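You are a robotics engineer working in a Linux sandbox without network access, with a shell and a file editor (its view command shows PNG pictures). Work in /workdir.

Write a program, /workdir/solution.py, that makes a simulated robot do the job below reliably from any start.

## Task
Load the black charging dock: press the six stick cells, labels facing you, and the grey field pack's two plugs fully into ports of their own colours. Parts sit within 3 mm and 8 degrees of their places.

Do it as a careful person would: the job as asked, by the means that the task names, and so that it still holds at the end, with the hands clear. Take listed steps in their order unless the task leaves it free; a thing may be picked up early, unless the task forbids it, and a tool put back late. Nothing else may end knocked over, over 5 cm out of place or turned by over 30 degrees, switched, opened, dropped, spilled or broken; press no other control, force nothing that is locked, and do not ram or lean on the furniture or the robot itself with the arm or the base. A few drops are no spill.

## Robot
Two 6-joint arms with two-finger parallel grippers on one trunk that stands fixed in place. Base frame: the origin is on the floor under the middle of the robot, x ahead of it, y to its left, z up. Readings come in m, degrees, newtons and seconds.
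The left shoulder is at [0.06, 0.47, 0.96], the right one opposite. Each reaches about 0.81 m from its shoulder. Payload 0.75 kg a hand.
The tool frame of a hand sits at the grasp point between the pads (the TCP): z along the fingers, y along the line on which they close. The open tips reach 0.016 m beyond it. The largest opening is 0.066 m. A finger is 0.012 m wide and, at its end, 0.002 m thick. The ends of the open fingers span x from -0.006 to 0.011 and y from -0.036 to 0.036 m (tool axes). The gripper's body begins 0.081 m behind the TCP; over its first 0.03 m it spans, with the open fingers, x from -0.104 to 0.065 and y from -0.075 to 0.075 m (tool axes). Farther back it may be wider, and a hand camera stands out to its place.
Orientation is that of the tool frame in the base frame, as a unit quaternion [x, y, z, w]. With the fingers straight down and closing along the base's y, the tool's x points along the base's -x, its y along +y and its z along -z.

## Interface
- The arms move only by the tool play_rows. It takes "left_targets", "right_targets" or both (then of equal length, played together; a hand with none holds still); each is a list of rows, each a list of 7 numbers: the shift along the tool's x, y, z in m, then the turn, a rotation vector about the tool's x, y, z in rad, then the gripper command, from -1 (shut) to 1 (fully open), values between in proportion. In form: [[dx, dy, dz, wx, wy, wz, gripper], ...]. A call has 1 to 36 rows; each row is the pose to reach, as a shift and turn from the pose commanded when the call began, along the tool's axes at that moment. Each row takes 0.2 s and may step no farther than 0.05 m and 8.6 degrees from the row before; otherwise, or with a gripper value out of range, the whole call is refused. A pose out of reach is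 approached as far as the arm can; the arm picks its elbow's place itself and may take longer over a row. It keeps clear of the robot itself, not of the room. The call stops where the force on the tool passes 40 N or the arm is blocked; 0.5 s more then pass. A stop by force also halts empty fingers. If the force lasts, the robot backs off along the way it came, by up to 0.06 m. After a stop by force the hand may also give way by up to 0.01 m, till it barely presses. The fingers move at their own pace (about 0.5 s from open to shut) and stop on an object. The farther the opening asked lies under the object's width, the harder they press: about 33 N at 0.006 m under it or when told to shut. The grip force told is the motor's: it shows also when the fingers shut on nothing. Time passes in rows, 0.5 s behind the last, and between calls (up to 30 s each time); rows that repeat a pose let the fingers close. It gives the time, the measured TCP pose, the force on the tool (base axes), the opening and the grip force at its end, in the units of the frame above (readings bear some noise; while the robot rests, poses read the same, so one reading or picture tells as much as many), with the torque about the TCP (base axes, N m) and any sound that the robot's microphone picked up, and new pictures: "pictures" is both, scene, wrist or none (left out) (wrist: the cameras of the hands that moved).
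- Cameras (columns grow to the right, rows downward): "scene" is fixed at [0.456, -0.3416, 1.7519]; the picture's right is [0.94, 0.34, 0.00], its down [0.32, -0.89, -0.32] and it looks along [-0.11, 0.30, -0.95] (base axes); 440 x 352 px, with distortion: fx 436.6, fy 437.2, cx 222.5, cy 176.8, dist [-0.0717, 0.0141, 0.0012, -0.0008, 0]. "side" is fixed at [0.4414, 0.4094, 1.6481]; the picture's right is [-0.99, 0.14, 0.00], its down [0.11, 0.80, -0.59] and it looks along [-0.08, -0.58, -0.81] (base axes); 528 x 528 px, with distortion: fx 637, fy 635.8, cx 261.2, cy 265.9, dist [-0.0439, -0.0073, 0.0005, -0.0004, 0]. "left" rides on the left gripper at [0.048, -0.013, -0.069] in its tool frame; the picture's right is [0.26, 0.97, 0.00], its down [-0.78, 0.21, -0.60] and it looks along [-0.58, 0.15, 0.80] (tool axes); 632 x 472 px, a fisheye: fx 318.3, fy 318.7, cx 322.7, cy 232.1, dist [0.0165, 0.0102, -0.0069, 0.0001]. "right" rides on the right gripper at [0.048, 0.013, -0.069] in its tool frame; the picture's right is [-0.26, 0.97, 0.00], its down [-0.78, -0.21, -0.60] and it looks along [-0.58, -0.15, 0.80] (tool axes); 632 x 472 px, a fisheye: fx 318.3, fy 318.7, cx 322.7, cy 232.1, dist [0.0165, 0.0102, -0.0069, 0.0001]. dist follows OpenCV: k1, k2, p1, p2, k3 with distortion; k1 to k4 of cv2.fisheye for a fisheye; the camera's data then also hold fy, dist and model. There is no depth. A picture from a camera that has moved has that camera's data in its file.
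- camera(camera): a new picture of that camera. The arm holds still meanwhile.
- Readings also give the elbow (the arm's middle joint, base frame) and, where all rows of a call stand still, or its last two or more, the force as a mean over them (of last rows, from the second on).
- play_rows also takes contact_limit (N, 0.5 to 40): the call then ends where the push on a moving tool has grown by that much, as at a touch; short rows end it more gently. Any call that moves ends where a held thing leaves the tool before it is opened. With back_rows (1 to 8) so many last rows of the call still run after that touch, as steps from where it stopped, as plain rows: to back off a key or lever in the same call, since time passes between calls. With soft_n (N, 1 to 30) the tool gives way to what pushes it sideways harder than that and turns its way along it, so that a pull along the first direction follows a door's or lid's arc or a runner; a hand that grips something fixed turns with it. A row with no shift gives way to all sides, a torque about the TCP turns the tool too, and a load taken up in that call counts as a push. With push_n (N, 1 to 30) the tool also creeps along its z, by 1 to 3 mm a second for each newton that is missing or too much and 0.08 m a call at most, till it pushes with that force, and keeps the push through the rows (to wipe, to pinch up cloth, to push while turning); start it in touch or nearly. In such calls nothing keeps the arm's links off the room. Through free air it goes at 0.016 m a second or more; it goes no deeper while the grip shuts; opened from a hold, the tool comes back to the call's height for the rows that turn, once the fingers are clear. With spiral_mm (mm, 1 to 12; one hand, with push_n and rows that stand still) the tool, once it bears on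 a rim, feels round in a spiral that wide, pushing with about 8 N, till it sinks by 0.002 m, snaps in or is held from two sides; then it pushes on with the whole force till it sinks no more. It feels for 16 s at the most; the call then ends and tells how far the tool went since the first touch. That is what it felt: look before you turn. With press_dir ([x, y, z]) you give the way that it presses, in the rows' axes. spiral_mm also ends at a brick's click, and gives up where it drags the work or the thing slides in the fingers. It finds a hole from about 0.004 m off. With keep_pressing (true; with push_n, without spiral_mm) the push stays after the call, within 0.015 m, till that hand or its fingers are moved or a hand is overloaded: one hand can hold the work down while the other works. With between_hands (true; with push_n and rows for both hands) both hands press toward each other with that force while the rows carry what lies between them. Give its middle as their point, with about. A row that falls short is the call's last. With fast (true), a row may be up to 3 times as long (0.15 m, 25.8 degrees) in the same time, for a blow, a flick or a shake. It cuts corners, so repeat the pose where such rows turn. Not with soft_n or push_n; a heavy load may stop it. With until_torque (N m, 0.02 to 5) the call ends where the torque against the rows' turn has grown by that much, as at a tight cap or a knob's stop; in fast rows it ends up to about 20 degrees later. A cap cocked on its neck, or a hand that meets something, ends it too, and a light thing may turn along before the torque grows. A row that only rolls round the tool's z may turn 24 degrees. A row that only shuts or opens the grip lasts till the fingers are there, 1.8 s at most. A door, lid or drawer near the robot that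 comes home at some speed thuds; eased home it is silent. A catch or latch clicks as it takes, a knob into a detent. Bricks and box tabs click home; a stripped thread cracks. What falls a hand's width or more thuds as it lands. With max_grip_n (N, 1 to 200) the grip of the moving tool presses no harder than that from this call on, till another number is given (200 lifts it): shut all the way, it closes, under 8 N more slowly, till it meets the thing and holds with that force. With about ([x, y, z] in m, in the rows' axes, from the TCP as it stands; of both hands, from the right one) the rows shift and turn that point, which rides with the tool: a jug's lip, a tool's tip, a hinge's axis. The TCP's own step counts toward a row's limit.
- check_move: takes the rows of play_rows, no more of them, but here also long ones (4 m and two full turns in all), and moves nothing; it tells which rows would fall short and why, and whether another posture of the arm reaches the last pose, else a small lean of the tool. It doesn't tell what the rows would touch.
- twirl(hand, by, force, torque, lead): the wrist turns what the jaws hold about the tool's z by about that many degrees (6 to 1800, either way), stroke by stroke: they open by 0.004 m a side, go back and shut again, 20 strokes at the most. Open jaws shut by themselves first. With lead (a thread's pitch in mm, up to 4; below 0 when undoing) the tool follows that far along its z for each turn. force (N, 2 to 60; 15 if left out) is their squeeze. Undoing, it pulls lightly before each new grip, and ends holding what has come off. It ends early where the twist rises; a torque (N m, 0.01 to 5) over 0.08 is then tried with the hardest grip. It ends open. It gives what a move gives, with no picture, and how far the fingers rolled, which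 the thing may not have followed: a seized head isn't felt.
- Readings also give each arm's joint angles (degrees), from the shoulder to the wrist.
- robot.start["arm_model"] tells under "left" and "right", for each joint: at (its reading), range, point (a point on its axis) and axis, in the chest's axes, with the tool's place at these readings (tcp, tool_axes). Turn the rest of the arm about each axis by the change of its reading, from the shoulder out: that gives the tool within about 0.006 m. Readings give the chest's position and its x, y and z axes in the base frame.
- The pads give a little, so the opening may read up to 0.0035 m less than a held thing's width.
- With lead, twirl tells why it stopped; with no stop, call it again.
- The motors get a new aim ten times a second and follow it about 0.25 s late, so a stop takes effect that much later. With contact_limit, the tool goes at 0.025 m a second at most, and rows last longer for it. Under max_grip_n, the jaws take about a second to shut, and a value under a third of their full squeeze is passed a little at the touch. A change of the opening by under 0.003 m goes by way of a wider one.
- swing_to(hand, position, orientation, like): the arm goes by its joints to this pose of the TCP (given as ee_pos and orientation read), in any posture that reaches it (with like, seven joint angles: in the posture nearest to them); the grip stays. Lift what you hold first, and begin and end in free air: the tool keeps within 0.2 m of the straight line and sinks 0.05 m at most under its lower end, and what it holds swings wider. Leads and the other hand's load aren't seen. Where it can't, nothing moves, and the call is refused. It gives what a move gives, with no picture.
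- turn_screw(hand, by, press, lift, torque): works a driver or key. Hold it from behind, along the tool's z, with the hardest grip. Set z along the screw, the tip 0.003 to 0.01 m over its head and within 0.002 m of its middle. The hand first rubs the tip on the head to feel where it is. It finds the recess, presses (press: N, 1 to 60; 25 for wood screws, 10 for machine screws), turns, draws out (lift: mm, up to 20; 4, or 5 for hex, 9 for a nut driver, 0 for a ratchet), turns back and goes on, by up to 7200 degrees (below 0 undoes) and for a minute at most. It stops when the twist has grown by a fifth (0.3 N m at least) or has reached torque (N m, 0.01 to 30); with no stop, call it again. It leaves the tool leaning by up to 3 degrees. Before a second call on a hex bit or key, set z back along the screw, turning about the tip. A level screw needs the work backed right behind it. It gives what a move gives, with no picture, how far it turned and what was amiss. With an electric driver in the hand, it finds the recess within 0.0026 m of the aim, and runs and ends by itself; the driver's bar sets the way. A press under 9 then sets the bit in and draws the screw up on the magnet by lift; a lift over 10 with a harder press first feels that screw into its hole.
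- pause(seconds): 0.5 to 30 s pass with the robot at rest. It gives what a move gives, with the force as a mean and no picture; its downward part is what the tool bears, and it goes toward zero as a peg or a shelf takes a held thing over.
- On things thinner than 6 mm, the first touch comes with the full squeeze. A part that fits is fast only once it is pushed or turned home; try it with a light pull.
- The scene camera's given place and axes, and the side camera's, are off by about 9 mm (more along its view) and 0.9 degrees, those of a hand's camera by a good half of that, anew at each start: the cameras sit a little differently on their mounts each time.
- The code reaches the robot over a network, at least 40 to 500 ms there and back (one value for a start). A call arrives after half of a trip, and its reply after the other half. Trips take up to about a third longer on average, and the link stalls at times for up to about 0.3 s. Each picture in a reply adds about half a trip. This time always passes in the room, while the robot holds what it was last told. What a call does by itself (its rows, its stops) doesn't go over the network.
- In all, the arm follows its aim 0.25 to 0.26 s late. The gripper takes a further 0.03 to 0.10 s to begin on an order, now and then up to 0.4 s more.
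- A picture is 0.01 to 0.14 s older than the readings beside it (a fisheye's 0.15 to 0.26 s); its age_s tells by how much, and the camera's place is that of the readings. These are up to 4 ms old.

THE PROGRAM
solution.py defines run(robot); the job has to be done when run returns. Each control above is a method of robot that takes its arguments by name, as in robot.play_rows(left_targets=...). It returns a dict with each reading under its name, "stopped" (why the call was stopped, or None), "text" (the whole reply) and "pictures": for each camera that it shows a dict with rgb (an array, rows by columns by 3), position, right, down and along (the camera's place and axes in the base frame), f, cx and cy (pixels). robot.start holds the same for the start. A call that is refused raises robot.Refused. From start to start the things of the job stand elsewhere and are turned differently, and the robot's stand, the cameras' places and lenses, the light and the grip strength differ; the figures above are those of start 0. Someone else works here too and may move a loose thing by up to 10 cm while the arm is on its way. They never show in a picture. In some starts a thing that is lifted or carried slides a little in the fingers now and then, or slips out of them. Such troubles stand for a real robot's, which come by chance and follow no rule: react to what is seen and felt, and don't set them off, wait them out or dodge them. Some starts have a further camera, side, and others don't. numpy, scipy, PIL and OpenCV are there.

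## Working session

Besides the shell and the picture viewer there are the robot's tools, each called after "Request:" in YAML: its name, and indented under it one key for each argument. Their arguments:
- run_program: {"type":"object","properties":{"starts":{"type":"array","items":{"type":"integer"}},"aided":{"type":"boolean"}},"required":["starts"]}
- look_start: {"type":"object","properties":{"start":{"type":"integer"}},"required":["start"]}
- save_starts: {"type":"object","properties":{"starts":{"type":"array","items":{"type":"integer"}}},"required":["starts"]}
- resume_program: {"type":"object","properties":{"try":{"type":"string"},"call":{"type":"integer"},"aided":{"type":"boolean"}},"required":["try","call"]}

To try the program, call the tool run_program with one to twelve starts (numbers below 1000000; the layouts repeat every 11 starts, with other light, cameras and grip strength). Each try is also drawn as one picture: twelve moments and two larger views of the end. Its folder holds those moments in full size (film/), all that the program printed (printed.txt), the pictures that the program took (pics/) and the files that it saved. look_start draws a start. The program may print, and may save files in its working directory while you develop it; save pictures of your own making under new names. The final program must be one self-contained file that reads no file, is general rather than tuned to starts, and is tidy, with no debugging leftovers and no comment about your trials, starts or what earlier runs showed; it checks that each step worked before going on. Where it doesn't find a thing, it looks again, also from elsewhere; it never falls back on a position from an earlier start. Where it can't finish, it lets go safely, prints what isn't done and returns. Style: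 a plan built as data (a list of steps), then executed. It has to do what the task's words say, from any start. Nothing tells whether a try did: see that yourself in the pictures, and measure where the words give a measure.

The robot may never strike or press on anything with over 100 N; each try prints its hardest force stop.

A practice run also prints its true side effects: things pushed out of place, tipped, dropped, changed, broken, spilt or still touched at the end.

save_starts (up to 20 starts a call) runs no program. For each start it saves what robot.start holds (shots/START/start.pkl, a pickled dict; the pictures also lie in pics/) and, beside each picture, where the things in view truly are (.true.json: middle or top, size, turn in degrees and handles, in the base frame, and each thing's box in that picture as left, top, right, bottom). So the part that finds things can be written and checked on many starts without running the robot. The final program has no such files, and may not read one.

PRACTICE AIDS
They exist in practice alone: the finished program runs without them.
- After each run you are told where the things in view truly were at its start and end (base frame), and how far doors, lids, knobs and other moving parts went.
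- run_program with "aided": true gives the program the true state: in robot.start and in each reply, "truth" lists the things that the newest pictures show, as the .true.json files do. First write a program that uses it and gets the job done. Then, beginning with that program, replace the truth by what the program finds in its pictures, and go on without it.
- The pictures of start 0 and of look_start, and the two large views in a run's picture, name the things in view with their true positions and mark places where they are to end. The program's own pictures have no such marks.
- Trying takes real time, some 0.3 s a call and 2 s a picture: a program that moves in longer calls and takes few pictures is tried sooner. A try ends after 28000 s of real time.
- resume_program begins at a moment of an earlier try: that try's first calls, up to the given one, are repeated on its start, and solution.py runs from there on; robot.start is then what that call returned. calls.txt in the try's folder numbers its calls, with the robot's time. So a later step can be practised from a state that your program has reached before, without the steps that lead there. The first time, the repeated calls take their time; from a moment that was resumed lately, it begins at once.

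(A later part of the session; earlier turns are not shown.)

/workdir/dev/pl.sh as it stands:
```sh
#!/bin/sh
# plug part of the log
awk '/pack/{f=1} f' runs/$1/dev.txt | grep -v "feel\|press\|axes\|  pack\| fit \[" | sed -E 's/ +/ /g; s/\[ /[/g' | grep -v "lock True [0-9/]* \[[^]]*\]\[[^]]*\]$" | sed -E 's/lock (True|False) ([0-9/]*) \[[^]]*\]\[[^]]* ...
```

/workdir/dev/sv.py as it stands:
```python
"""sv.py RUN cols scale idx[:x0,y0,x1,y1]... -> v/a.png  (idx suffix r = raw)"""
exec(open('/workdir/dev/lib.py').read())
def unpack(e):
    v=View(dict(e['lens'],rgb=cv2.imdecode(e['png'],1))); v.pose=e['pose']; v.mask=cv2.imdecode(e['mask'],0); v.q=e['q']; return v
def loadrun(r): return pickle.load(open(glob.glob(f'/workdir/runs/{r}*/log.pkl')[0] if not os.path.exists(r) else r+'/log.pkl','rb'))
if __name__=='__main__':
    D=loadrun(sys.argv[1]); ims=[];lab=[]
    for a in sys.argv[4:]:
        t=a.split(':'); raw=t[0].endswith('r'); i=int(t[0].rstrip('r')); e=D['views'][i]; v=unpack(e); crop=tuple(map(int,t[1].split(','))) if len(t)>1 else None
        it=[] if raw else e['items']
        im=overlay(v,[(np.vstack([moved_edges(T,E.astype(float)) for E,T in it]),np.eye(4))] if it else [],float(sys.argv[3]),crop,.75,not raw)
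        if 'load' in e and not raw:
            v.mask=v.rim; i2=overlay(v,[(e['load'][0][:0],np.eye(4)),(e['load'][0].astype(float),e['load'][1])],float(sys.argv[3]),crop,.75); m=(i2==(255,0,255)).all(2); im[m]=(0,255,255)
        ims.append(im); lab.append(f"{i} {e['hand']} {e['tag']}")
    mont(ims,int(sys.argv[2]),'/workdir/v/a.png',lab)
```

Request:
run_program:
  starts: [55,56,58,59,61,62]
  aided: true

```text
start 55: the program ran to its end; ended at 1708 s after 579 calls; force stops 0; side effects: none; picture: runs/018_start55/film.png
truly, at the start (base frame, m): stick cell middle [0.435, -0.094, 0.906], turned 90.0 degrees; stick cell middle [0.435, -0.03, 0.906], turned -90.0 degrees; stick cell middle [0.435, -0.126, 0.906], turned -90.0 degrees; stick cell middle [0.435, -0.19, 0.906], turned -90.0 degrees; stick cell middle [0.435, -0.062, 0.906], turned 0.0 degrees; stick cell middle [0.435, -0.158, 0.906], turned 0.0 degrees; field pack plug middle [0.474, 0.064, 0.882], turned -28.0 degrees; balance plug middle [0.473, 0.097, 0.879], turned -31.0 degrees; spinner middle [0.51, -0.395, 0.998], turned -90.0 degrees; cracked airscrew middle [0.51, -0.395, 0.971], turned -65.0 degrees; balance lead middle [0.447, 0.116, 0.888]; field pack lead middle [0.488, 0.078, 0.897]; new airscrew middle [0.5, -0.53, 0.89], turned 0.0 degrees; field pack middle [0.564, 0.13, 0.882], turned -170.0 degrees; brass wool ball middle [0.67, -0.39, 0.888], turned -90.0 degrees; speed controller board middle [0.69, -0.21, 0.882], turned -90.0 degrees
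truly, at the end (base frame, m): stick cell middle [0.571, -0.056, 0.92], turned -88.0 degrees; stick cell middle [0.571, -0.08, 0.92], turned -89.0 degrees; stick cell middle [0.571, -0.176, 0.92], turned -90.0 degrees; stick cell middle [0.571, -0.152, 0.92], turned -89.0 degrees; stick cell middle [0.571, -0.128, 0.92], turned -89.0 degrees; stick cell middle [0.572, -0.104, 0.92], turned -89.0 degrees; field pack plug middle [0.571, -0.026, 0.907], turned -89.0 degrees; balance plug middle [0.432, 0.04, 0.899], turned 90.0 degrees; spinner middle [0.51, -0.395, 0.998], turned -90.0 degrees; cracked airscrew middle [0.51, -0.395, 0.971], turned -65.0 degrees; new airscrew middle [0.5, -0.53, 0.89], turned 0.0 degrees; rear left propeller nut middle [0.399, 0.72, 0.908], turned -90.0 degrees; rear left propeller middle [0.41, 0.725, 0.901], turned -90.0 degrees; scrap tray middle [0.505, -0.627, 0.88], turned -90.0 degrees; rear left motor middle [0.399, 0.72, 0.889], turned to -0.0 degrees (shut 0.0, open 360.0); plywood strip middle [0.553, 0.616, 0.877], turned -117.0 degrees
truly, parts that move: rear left motor turns from 0 (shut) to 360 (open) degrees: -0 at the start, -0 to -0 on the way, -0 at the end; pitch stick turns from 0 (shut) to 27 (open) degrees: -0 at the start, -0 to -0 on the way, -0 at the end; tape measure hook slides from 0 (shut) to 50 (open) mm: -0 at the start, -0 to -0 on the way, -0 at the end
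Setback: the white plug is not where it was.
Not docked: white plug.
calls 579 views 128 cpu 277 MB 530

start 56: the program ran to its end; ended at 1290 s after 511 calls; force stops 0; side effects: none; picture: runs/018_start56/film.png
truly, at the start (base frame, m): stick cell middle [0.385, 0.056, 0.906], turned 90.0 degrees; stick cell middle [0.385, 0.12, 0.906], turned -90.0 degrees; stick cell middle [0.385, 0.024, 0.906], turned -90.0 degrees; stick cell middle [0.385, -0.04, 0.906], turned -90.0 degrees; stick cell middle [0.385, 0.088, 0.906], turned 0.0 degrees; stick cell middle [0.385, -0.008, 0.906], turned 0.0 degrees; field pack plug middle [0.423, 0.214, 0.882], turned 56.0 degrees; balance plug middle [0.453, 0.204, 0.879], turned -34.0 degrees; balance lead middle [0.411, 0.226, 0.907]; field pack lead middle [0.411, 0.203, 0.897]; spinner middle [0.46, -0.245, 0.998], turned -90.0 degrees; cracked airscrew middle [0.46, -0.245, 0.971], turned -65.0 degrees; field pack middle [0.504, 0.227, 0.882], turned 167.0 degrees; nut driver middle [0.605, 0.07, 0.877], turned 180.0 degrees; new airscrew middle [0.45, -0.38, 0.89], turned 0.0 degrees; speed controller board middle [0.64, -0.06, 0.882], turned -90.0 degrees
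truly, at the end (base frame, m): stick cell middle [0.521, 0.095, 0.92], turned -89.0 degrees; stick cell middle [0.521, 0.07, 0.92], turned -89.0 degrees; stick cell middle [0.521, -0.027, 0.92], turned -90.0 degrees; stick cell middle [0.522, 0.023, 0.921], turned -90.0 degrees; stick cell middle [0.521, -0.002, 0.92], turned -90.0 degrees; stick cell middle [0.521, 0.046, 0.92], turned -89.0 degrees; field pack plug middle [0.521, 0.124, 0.908], turned -89.0 degrees; balance plug middle [0.52, 0.154, 0.898], turned -91.0 degrees; spinner middle [0.46, -0.245, 0.998], turned -90.0 degrees; cracked airscrew middle [0.46, -0.245, 0.971], turned -65.0 degrees; new airscrew middle [0.45, -0.38, 0.89], turned 0.0 degrees; scrap tray middle [0.455, -0.477, 0.88], turned -90.0 degrees; balance lead middle [0.504, 0.181, 0.907]; field pack middle [0.55, 0.232, 0.882], turned -161.0 degrees; field pack lead middle [0.522, 0.161, 0.914]
truly, parts that move: pitch stick turns from 0 (shut) to 27 (open) degrees: -0 at the start, -0 to -0 on the way, -0 at the end
All cells and plugs are docked.
calls 511 views 113 cpu 246 MB 472

start 58: the program ran to its end; ended at 2823 s after 947 calls; force stops 0; side effects: none; picture: runs/018_start58/film.png
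truly, at the start (base frame, m): stick cell middle [0.435, -0.144, 0.906], turned 90.0 degrees; stick cell middle [0.435, -0.08, 0.906], turned -90.0 degrees; stick cell middle [0.435, -0.176, 0.906], turned -90.0 degrees; stick cell middle [0.435, -0.24, 0.906], turned -90.0 degrees; stick cell middle [0.435, -0.112, 0.906], turned 0.0 degrees; stick cell middle [0.435, -0.208, 0.906], turned 0.0 degrees; field pack plug middle [0.474, 0.014, 0.882], turned -12.0 degrees; balance plug middle [0.476, 0.048, 0.879], turned -175.0 degrees; spinner middle [0.51, -0.445, 0.998], turned -90.0 degrees; cracked airscrew middle [0.51, -0.445, 0.971], turned -65.0 degrees; rear left propeller nut middle [0.398, 0.67, 0.908], turned -90.0 degrees; new airscrew middle [0.5, -0.58, 0.89], turned 0.0 degrees; rear left propeller middle [0.41, 0.675, 0.901], turned -90.0 degrees; plywood strip middle [0.552, 0.567, 0.877], turned -117.0 degrees; rear left motor middle [0.398, 0.67, 0.889], turned to -0.0 degrees (shut 0.0, open 360.0); tape measure middle [0.604, 0.504, 0.881], turned -114.0 degrees
truly, at the end (base frame, m): stick cell middle [0.571, -0.106, 0.92], turned -89.0 degrees; stick cell middle [0.571, -0.13, 0.92], turned -89.0 degrees; stick cell middle [0.571, -0.226, 0.92], turned -89.0 degrees; stick cell middle [0.571, -0.202, 0.92], turned -89.0 degrees; stick cell middle [0.571, -0.178, 0.921], turned -88.0 degrees; stick cell middle [0.572, -0.155, 0.92], turned -89.0 degrees; field pack plug middle [0.572, -0.076, 0.908], turned -90.0 degrees; balance plug middle [0.418, 0.081, 0.875], turned 9.0 degrees; spinner middle [0.51, -0.445, 0.998], turned -90.0 degrees; cracked airscrew middle [0.51, -0.445, 0.971], turned -65.0 degrees; new airscrew middle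 [0.5, -0.58, 0.89], turned 0.0 degrees; scrap tray middle [0.505, -0.677, 0.88], turned -90.0 degrees
truly, parts that move: rear left motor turns from 0 (shut) to 360 (open) degrees: -0 at the start, -0 to -0 on the way, -0 at the end; tape measure hook slides from 0 (shut) to 50 (open) mm: -0 at the start, -0 to -0 on the way, -0 at the end; pitch stick turns from 0 (shut) to 27 (open) degrees: -0 at the start, -0 to -0 on the way, -0 at the end
  ^^^^^^^^^^^^^^^^^^^^^^^^^^^^^^^^^^
RuntimeError: dev time cap

Could not clear the hands: dev time cap.
Traceback (most recent call last):
  File "solution.py", line 2077, in attempt
    step(bench)
    ~~~~^^^^^^^
  File "solution.py", line 2060, in clear_hands
    bench.park(hand)
    ~~~~~~~~~~^^^^^^
  File "solution.py", line 1059, in park
    self.travel(hand, rest)
    ~~~~~~~~~~~^^^^^^^^^^^^
  File "solution.py", line 1051, in travel
    if not hand.go([first, first, *between, above, above, goal]):
           ~~~~~~~^^^^^^^^^^^^^^^^^^^^^^^^^^^^^^^^^^^^^^^^^^^^^^
  File "solution.py", line 797, in go
    return self.play(aims + aims[-1:], pace, **options)
           ~~~~~~~~~^^^^^^^^^^^^^^^^^^^^^^^^^^^^^^^^^^^
  File "solution.py", line 2142, in _play_hook
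    ok = _play(self, aims, pace, **o)
  File "solution.py", line 780, in play
    self.read(self.robot.play_rows(**{self.name + '_targets': rows}, **options))
              ~~~~~~~~~~~~~~~~~~~~^^^^^^^^^^^^^^^^^^^^^^^^^^^^^^^^^^^^^^^^^^^^^
  File "solution.py", line 2154, in call
    if r.get('time_s', 0) > DEV.get('cap', 2800): raise RuntimeError('dev time cap')
                                                  ^^^^^^^^^^^^^^^^^^^^^^^^^^^^^^^^^^
RuntimeError: dev time cap

Could not clear the hands: dev time cap.
Traceback (most recent call last):
  File "solution.py", line 2077, in attempt
    step(bench)
    ~~~~^^^^^^^
  File "solution.py", line 2060, in clear_hands
    bench.park(hand)
    ~~~~~~~~~~^^^^^^
  File "solution.py", line 1059, in park
    self.travel(hand, rest)
    ~~~~~~~~~~~^^^^^^^^^^^^
  File "solution.py", line 1051, in travel
    if not hand.go([first, first, *between, above, above, goal]):
           ~~~~~~~^^^^^^^^^^^^^^^^^^^^^^^^^^^^^^^^^^^^^^^^^^^^^^
  File "solution.py", line 797, in go
    return self.play(aims + aims[-1:], pace, **options)
           ~~~~~~~~~^^^^^^^^^^^^^^^^^^^^^^^^^^^^^^^^^^^
  File "solution.py", line 2142, in _play_hook
    ok = _play(self, aims, pace, **o)
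  File "solution.py", line 780, in play
    self.read(self.robot.play_rows(**{self.name + '_targets': rows}, **options))
              ~~~~~~~~~~~~~~~~~~~~^^^^^^^^^^^^^^^^^^^^^^^^^^^^^^^^^^^^^^^^^^^^^
  File "solution.py", line 2154, in call
    if r.get('time_s', 0) > DEV.get('cap', 2800): raise RuntimeError('dev time cap')
                                                  ^^^^^^^^^^^^^^^^^^^^^^^^^^^^^^^^^^
RuntimeError: dev time cap

Not docked: white plug.
calls 947 views 185 cpu 531 MB 678

start 59: the program ran to its end; ended at 1608 s after 627 calls; force stops 1, the hardest at 40 N; side effects: none; picture: runs/018_start59/film.png
truly, at the start (base frame, m): stick cell middle [0.385, -0.044, 0.906], turned 90.0 degrees; stick cell middle [0.385, 0.02, 0.906], turned -90.0 degrees; stick cell middle [0.385, -0.076, 0.906], turned -90.0 degrees; stick cell middle [0.385, -0.14, 0.906], turned -90.0 degrees; stick cell middle [0.385, -0.012, 0.906], turned 0.0 degrees; stick cell middle [0.385, -0.108, 0.906], turned 0.0 degrees; field pack plug middle [0.425, 0.114, 0.883], turned -75.0 degrees; balance plug middle [0.423, 0.147, 0.879], turned -143.0 degrees; spinner middle [0.46, -0.345, 0.998], turned -90.0 degrees; field pack lead middle [0.436, 0.116, 0.893]; balance lead middle [0.404, 0.169, 0.89]; cracked airscrew middle [0.46, -0.345, 0.971], turned -65.0 degrees; field pack middle [0.515, 0.18, 0.882], turned -164.0 degrees; speed controller board middle [0.64, -0.16, 0.882], turned -90.0 degrees; nut driver middle [0.605, -0.03, 0.877], turned 180.0 degrees; new airscrew middle [0.45, -0.48, 0.89], turned 0.0 degrees
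truly, at the end (base frame, m): stick cell middle [0.521, -0.102, 0.921], turned -91.0 degrees; stick cell middle [0.522, -0.03, 0.92], turned -90.0 degrees; stick cell middle [0.521, -0.126, 0.92], turned -91.0 degrees; stick cell middle [0.522, -0.078, 0.92], turned -90.0 degrees; stick cell middle [0.521, -0.007, 0.92], turned -89.0 degrees; stick cell middle [0.521, -0.054, 0.92], turned -89.0 degrees; field pack plug middle [0.522, 0.024, 0.908], turned -90.0 degrees; balance plug middle [0.522, 0.054, 0.898], turned -89.0 degrees; spinner middle [0.46, -0.345, 0.998], turned -90.0 degrees; cracked airscrew middle [0.46, -0.345, 0.971], turned -65.0 degrees; new airscrew middle [0.45, -0.48, 0.89], turned 0.0 degrees; scrap tray middle [0.455, -0.577, 0.88], turned -90.0 degrees; plywood strip middle [0.502, 0.667, 0.877], turned -117.0 degrees; white battery minus lead middle [0.609, 0.333, 0.872]; white battery plus lead middle [0.616, 0.333, 0.872]; field pack middle [0.526, 0.163, 0.882], turned -145.0 degrees
truly, parts that move: tape measure hook slides from 0 (shut) to 50 (open) mm: -0 at the start, -0 to -0 on the way, -0 at the end; pitch stick turns from 0 (shut) to 27 (open) degrees: -0 at the start, -0 to -0 on the way, -0 at the end; roll gimbal turns from 0 (shut) to 25 (open) degrees: 0 at the start, 0 to 0 on the way, 0 at the end
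Setback: the white plug is not where it was.
Setback: the fingers missed the white plug.
All cells and plugs are docked.
calls 627 views 130 cpu 304 MB 542

start 61: the program ran to its end; ended at 1234 s after 450 calls; force stops 0; side effects: none; picture: runs/018_start61/film.png
truly, at the start (base frame, m): stick cell middle [0.335, 0.106, 0.906], turned 90.0 degrees; stick cell middle [0.335, 0.17, 0.906], turned -90.0 degrees; stick cell middle [0.335, 0.074, 0.906], turned -90.0 degrees; stick cell middle [0.335, 0.01, 0.906], turned -90.0 degrees; stick cell middle [0.335, 0.138, 0.906], turned 0.0 degrees; stick cell middle [0.335, 0.042, 0.906], turned 0.0 degrees; field pack plug middle [0.373, 0.264, 0.882], turned 130.0 degrees; balance plug middle [0.306, 0.181, 0.879], turned -31.0 degrees; field pack middle [0.465, 0.308, 0.882], turned 169.0 degrees; spinner middle [0.41, -0.195, 0.998], turned -90.0 degrees; field pack lead middle [0.375, 0.262, 0.894]; cracked airscrew middle [0.41, -0.195, 0.971], turned -65.0 degrees; balance lead middle [0.335, 0.259, 0.894]; white battery plug middle [0.557, 0.409, 0.872], turned 179.0 degrees; white battery minus lead middle [0.559, 0.483, 0.872]; white battery plus lead middle [0.566, 0.483, 0.872]
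truly, at the end (base frame, m): stick cell middle [0.471, 0.048, 0.92], turned -91.0 degrees; stick cell middle [0.471, 0.12, 0.92], turned -89.0 degrees; stick cell middle [0.472, 0.024, 0.92], turned -90.0 degrees; stick cell middle [0.471, 0.144, 0.92], turned -89.0 degrees; stick cell middle [0.472, 0.072, 0.92], turned -89.0 degrees; stick cell middle [0.471, 0.096, 0.92], turned -89.0 degrees; field pack plug middle [0.472, 0.174, 0.908], turned -90.0 degrees; balance plug middle [0.471, 0.204, 0.897], turned 89.0 degrees; new airscrew middle [0.4, -0.33, 0.89], turned 0.0 degrees; spinner middle [0.41, -0.195, 0.998], turned -90.0 degrees; scrap tray middle [0.405, -0.427, 0.88], turned -90.0 degrees; cracked airscrew middle [0.41, -0.195, 0.971], turned -65.0 degrees; balance lead middle [0.418, 0.205, 0.893]; field pack middle [0.483, 0.277, 0.882], turned -159.0 degrees; field pack lead middle [0.463, 0.205, 0.914]; white battery plug middle [0.557, 0.409, 0.872], turned 179.0 degrees
truly, parts that move: pitch stick turns from 0 (shut) to 27 (open) degrees: -0 at the start, -0 to -0 on the way, -0 at the end; soldering station switch turns from -12 (shut) to 12 (open) degrees: -12 at the start, -12 to -12 on the way, -12 at the end
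All cells and plugs are docked.
calls 450 views 99 cpu 217 MB 440

start 62: the program ran to its end; ended at 1251 s after 490 calls; force stops 0; side effects: none; picture: runs/018_start62/film.png
truly, at the start (base frame, m): stick cell middle [0.335, 0.006, 0.906], turned 90.0 degrees; stick cell middle [0.335, 0.07, 0.906], turned -90.0 degrees; stick cell middle [0.335, -0.026, 0.906], turned -90.0 degrees; stick cell middle [0.335, -0.09, 0.906], turned -90.0 degrees; stick cell middle [0.335, 0.038, 0.906], turned 0.0 degrees; stick cell middle [0.335, -0.058, 0.906], turned 0.0 degrees; field pack plug middle [0.374, 0.164, 0.882], turned 17.0 degrees; balance plug middle [0.293, 0.112, 0.88], turned -102.0 degrees; balance lead middle [0.324, 0.171, 0.887]; field pack lead middle [0.386, 0.179, 0.897]; spinner middle [0.41, -0.295, 0.998], turned -90.0 degrees; cracked airscrew middle [0.41, -0.295, 0.971], turned -65.0 degrees; field pack middle [0.465, 0.208, 0.882], turned 177.0 degrees; nut driver middle [0.555, 0.02, 0.877], turned 180.0 degrees; flight battery middle [0.615, 0.091, 0.883], turned 91.0 degrees; blue battery plus lead middle [0.603, 0.187, 0.872]
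truly, at the end (base frame, m): stick cell middle [0.472, -0.052, 0.92], turned -90.0 degrees; stick cell middle [0.471, -0.004, 0.92], turned -89.0 degrees; stick cell middle [0.471, -0.076, 0.92], turned -91.0 degrees; stick cell middle [0.471, -0.028, 0.92], turned -89.0 degrees; stick cell middle [0.471, 0.044, 0.92], turned -89.0 degrees; stick cell middle [0.472, 0.02, 0.92], turned -89.0 degrees; field pack plug middle [0.471, 0.074, 0.908], turned -89.0 degrees; balance plug middle [0.471, 0.104, 0.897], turned -90.0 degrees; spinner middle [0.41, -0.295, 0.998], turned -90.0 degrees; cracked airscrew middle [0.41, -0.295, 0.971], turned -65.0 degrees; new airscrew middle [0.4, -0.43, 0.89], turned 0.0 degrees; scrap tray middle [0.405, -0.527, 0.88], turned -90.0 degrees; flight battery middle [0.558, 0.479, 0.883], turned -91.0 degrees; white battery minus lead middle [0.559, 0.383, 0.872]; field pack middle [0.472, 0.191, 0.882], turned -168.0 degrees; white battery plus lead middle [0.566, 0.383, 0.872]
truly, parts that move: pitch stick turns from 0 (shut) to 27 (open) degrees: -0 at the start, -0 to -0 on the way, -0 at the end
All cells and plugs are docked.
calls 490 views 104 cpu 212 MB 492
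```

```bash
cd /workdir; dev/pl.sh 018_start55 | cut -c1-150
```

```text
 seek yellow plug 0.85 [-96.97 240.25 -0.24]
 study yellow plug 0.8 0.13 (array([-96.68, 240.01, -0.8 ]), 0, 61)
 seek white plug 0.75 [-97.11 273.71 -0.84]
 study white plug 0.63 0.0 (array([-97.16, 273.26, -0.93]), 2, 58)
plan 3 4.4
== yellow plug the wide spare slot call 325 right side 0 tilt 40 10.0 10 hazard 0.0 t 819.5
 confirm 0.77 [0. -0. -0.04 0.18 0.08 0.32]
 confirm 0.68 [0. 0. 0.03 -0.84 0.26 0.28]
 grasp error [-0.09 0.29 0.27]
 width 14.7
 [v69 c340] right True load [40]/[47] [0.19 -0.64 -0.48][0.02 0.1 0.02] at [-98.45 237.08 19.78]
 [v70 c343] right True load [33]/[48] [-0.03 0.25 -0.3 ][-0.15 -0.07 0.41] at [-137.18 180.05 41.14]
 [v71 c345] right True load [23]/[47] [-0.03 0.1 -0.09][-0.14 -0.11 0.17] at [-138.13 182.06 23.74]
 study yellow plug 0.85 0.08 (array([-136.01, 181.74, 18.96]), 14, 0)
 [v79 c389] left False
 study white plug 0.65 0.0 (array([-95.63, 273.64, 0.19]), 12, -112)
plan 2 2.19
== yellow plug the yellow port call 389 right side 0 tilt 55 10.0 10 hazard 0.0 t 1045.1
 confirm 0.75 [-0.01 -0. -0.03 0.36 -0.15 -0.09]
 confirm 0.76 [0. 0.02 0.01 -0.08 0.03 -0.38]
 grasp error [0.57 0.58 0.74]
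 width 14.9
 [v82 c404] right True load [45]/[48] [-0.08 -0.75 -0.33][-0.01 -0.08 0.02] at [-136.02 179.7 32.26]
 [v83 c406] right True load [45]/[48] [-0.07 -0.4 -0.33][0.04 -0.06 -0.09] at [-0.15 150.81 45.62]
 [v84 c408] right True load [38]/[48] [-0.18 0.2 -0.19][0.06 -0.01 -0.25] at [-0.64 148.91 33.83]
 !! c424 play_rows None ['heard: snap']
 seated yellow plug the yellow port 0.79 [0.04 0.15 -0.24] 0.4
 [v91 c448] left False
 study white plug 0.29 0.0 (array([-72.57, 271.79, 37.04]), 145, -63)
 seek white plug 0.6 [-61.35 226.5 5.12]
 study white plug 0.71 0.0 (array([-60.85, 227.53, 4.7 ]), 33, 100)
plan 3 11.28
== white plug the narrow spare slot call 477 left side 270 tilt 5 10.0 24 hazard 0.7 t 1343.5
 confirm 0.26 [-0.02 -0.03 0.06 0.19 -0.53 0.12]
 confirm wide 0.3 [-0.15 -0.07 -0.25 7.34 -8.54 1.83]
Setback: the white plug is not where it was.
 study white plug 0.69 0.0 (array([-57.53, 225.57, 12.08]), 89, 91)
plan 3 8.32
== white plug the narrow spare slot call 501 left side 90 tilt 62 15.0 10 hazard 0.01 t 1444.1
 confirm 0.58 [-0.01 0. -0.03 0.04 -1.03 0.22]
 confirm 0.71 [-0.03 -0. -0.01 -0.03 -1.89 0.48]
 grasp error [-0.57 1.02 -0.02]
 width 6.8
 [v109 c514] left True load [39]/[50] [0.32 -0.75 0.4 ][-0.03 -0.24 0.75] at [-58.52 225.29 38.5 ]
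 [v110 c517] left True load [34]/[50] [0.33 0.05 -0.58][0.7 -0.24 0.5 ] at [-134.17 216.61 40.57]
 [v111 c519] left True load [25]/[50] [-0.2 -1.13 0.13][0.28 -0.48 0.27] at [-132.61 216. 27.56]
 study white plug 0.52 0.01 (array([-134.85, 215.74, 19.65]), 21, 0)
 study white plug 0.52 0.0 (array([-134.77, 216.01, 19.7 ]), 21, -179)
 study white plug 0.58 0.0 (array([-134.79, 216.08, 19.65]), 21, -179)
plan 1 0
plan 1 0
plan 1 0
plan 1 0
 seated yellow plug the yellow port 0.77 [0.05 0.25 -0.2 ] 0.1
Not docked: white plug.
calls 579 views 128 cpu 277 MB 530
```

```bash
cd /workdir; cat dev/why.py dev/why2.py dev/q6.py dev/tk.py dev/ck.py
```

```text
"""why.py RUN:call:plug ... : why grasps fail at the source"""
exec(open('/workdir/dev/ck.py').read())
for a in sys.argv[1:]:
    r,c,k=a.split(':'); b,m=ck(r,int(c)); p=b.plugs[int(k)]
    print(a,p.kind,'nose',p.pose[:3,3].round(),'x',p.pose[:3,0].round(2),'y',p.pose[:3,1].round(2),'z',p.pose[:3,2].round(2),'bench',b.calibration.state[:2].round())
    P=Planner(b,[p]); src=P.start[P.parts.index(p)]
    for i,g in enumerate(P.grasps[p.kind]):
        tilt=round(180-lean_of(g.tool)); tool=p.pose@g.tool
        sl=[round(min(h.slack(t) for t in (tool,tool@shift(0,0,-70),shift(0,0,30)@tool))) for h in b.hands]
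        cl=b.clearance(b.hands[0],tool,g.width+10,but=p)
        goals=[ (P.spots[j][0].name[4:9]+str(P.spots[j][1]),''.join(h.name[0] for h in b.hands if P.stance(p.kind,j,i,h)<np.inf)) for j in P.goals if P.spots[j][0].on!='table' and P.room(p.kind,j,i,4)[0]<np.inf]
        if cl>-3 and tilt%10==0 or cl>-3 and tilt>45: print('  s',g.side,'t',tilt,'d',g.pad[2],'slack',sl,'clear',round(cl,1),'hz',round(hazard(b,p,g),2),[x for x in goals if x[1]])
exec(open('/workdir/dev/ck.py').read())
np.set_printoptions(precision=0,suppress=True)
for a in sys.argv[1:]:
    r,c,k=a.split(':'); b,m=ck(r,int(c)); p=b.plugs[int(k)]; print(a)
    for g in grasps(p):
        tilt=round(180-lean_of(g.tool)); tool=p.pose@g.tool
        if b.dip(tool,g.width+6)<4 and (tilt%20==0 or tilt>50 or tilt==35):
            h=b.hands[1]; t=eased(h,tool)
            print('  s',g.side,'t',tilt,'d',g.pad[2],np.degrees(h.joints(tool)),[round(h.slack(x)) for x in (t,t@shift(0,0,-70),shift(0,0,30)@t)],'right',round(b.hands[0].slack(tool)),'hz',round(hazard(b,p,g),2))
"""q6.py RUN... : plug_move on every plug checkpoint"""
exec(open('/workdir/dev/ck.py').read())
import builtins; _p=print
def print(*a,**k):
    if a and a[0]!='plan': _p(*a,**k)
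old=pickle.load(open('/workdir/dev/leads.pkl','rb'))
for r in sys.argv[1:]:
    for n in plug_cks(r):
        b,m=ck(r,n); t=time.time()
        if r<'016':
            if (r,n) not in old: continue
            for p,l in zip(b.plugs,old[r,n]): p.lead=l
        for p in b.plugs: p.drawn=min(p.drawn,1); p.failures=[]
        W=waiting(b.plugs); ms=plug_move(b,W)
        print(r,n,[(p.kind[0],p.pose[:3,3].round().astype(int).tolist(),round(lean_of(p.pose))) for p in W],round(time.time()-t),[desc(b,m) for m in ms],flush=True)
"""tk.py RUN call... : the confirm views after these checkpoints"""
exec(open('/workdir/dev/sv.py').read().split("\nif __name__")[0])
ims=[];lab=[]
for a in sys.argv[1:]:
    r,c,*k=a.split(':'); D=loadrun(r); idx=[i for i,e in enumerate(D['views']) if e['call']>int(c)][:int(k[0]) if k else 2]
    for i in idx:
        v=unpack(D['views'][i]); im=v.image[...,:3][20:400,110:530].astype(np.uint8)[...,::1].copy(); ims.append(cv2.resize(im,None,fx=1.3,fy=1.3,interpolation=cv2.INTER_CUBIC)); lab.append(f"{r} {i} c{D['views'][i]['call']}")
ims=[i[...,::-1].copy() for i in ims]
mont(ims,3,'/workdir/v/a.png',lab)
"""helpers to load a checkpoint offline: ck(run, call) -> bench, move"""
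exec(open('/workdir/dev/sv.py').read().split("\nif __name__")[0])
import io,time
def cks(r): return pickle.load(open(glob.glob(f'/workdir/runs/{r}*/ck2.pkl')[0],'rb'))
def ck(r,n):
    d=[d for d in cks(r) if d['n']==n][0]
    class U(pickle.Unpickler):
        def persistent_load(self,k): return None if k in('robot','none') else globals()[k[4:]]
    b,m=U(io.BytesIO(d['data'])).load(); b.views=[]
    for p in b.cells+b.plugs:
        p.edges,p.box,p.pinches,p.probes=SHAPES[p.kind]; p.__dict__.setdefault('lead',np.zeros((0,3))); p.__dict__.setdefault('drawn',0); p.back_off=30 if p.kind in HUE else 70
    new={s.name:s for s in PLUG_SITES}; b.sites=[new.get(s.name,s) for s in b.sites]
    for p in b.plugs: p.site=p.site and new[p.site.name]; p.failures=[f for f in p.failures if isinstance(f,np.ndarray)]
    if not hasattr(b,'homes'):
        b.homes={}; first=[d for d in cks(r) if b'plug' in d['data']]
        for d in cks(r):
            b0,m0=U(io.BytesIO(d['data'])).load()
            if m0.part.kind not in HUE:
                b.homes={p.kind:Site('the table','table',(*p.pose[:2,3],2),(p.kind,),tuple(heading_of(p.pose)+np.arange(-60,61,30))) for p in b0.plugs if p.pose is not None and lean_of(p.pose)<20}; break
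    return b,m
def plug_cks(r): return [d['n'] for d in cks(r) if ck(r,d['n'])[1].part.kind not in HUE]
def retrace(b,r,n,D=None):
    """trace both leads from the views of the round before checkpoint n"""
    D=D or loadrun(r); prev=max(d['n'] for d in cks(r) if d['n']<n)
    E=[e for e in D['views'] if prev<e['call']<=n and e['width']>60 and 'load' not in e]; V=[unpack(e) for e in E]; e2m={id(v):e['mount'] for v,e in zip(V,E)}
    V=[v for v in V if any(p.pose is not None and np.linalg.norm(v.pose[:3,3]-p.pose[:3,3])<235 and unit(carry(p.pose,(0,0,12))-v.pose[:3,3])@(v.pose@inverse(e2m[id(v)])@spin(Y,-12))[:3,2]>0.995 for p in b.plugs)][-16:]
    for p in b.plugs: p.lead=trace_lead(b,p,V) if p.pose is not None and V else np.zeros((0,3))
    return V
def desc(b,m):
    t=m.part.pose@m.grasp.tool
    if isinstance(m,Pull):
        P=carry(t,m.grasp.pad); return f"PULL {m.part.kind[0]} {m.hand.name[0]} s={np.linalg.norm(m.part.lead-P,axis=1).argmin()*1.75:.0f} at {P.round()} z{t[:3,2].round(1)} to {carry(m.goal,m.grasp.pad).round()} hz{hazard(b,m.part,m.grasp):.2f}"
    return f"{m.part.kind[0]} {m.hand.name[0]} s{m.grasp.side} t{round(180-lean_of(m.grasp.tool))} d{m.grasp.pad[2]:.0f} g{m.grasp.gap}>{m.site.name[4:15]},{m.turn:.0f} hz{hazard(b,m.part,m.grasp):.2f}"
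```

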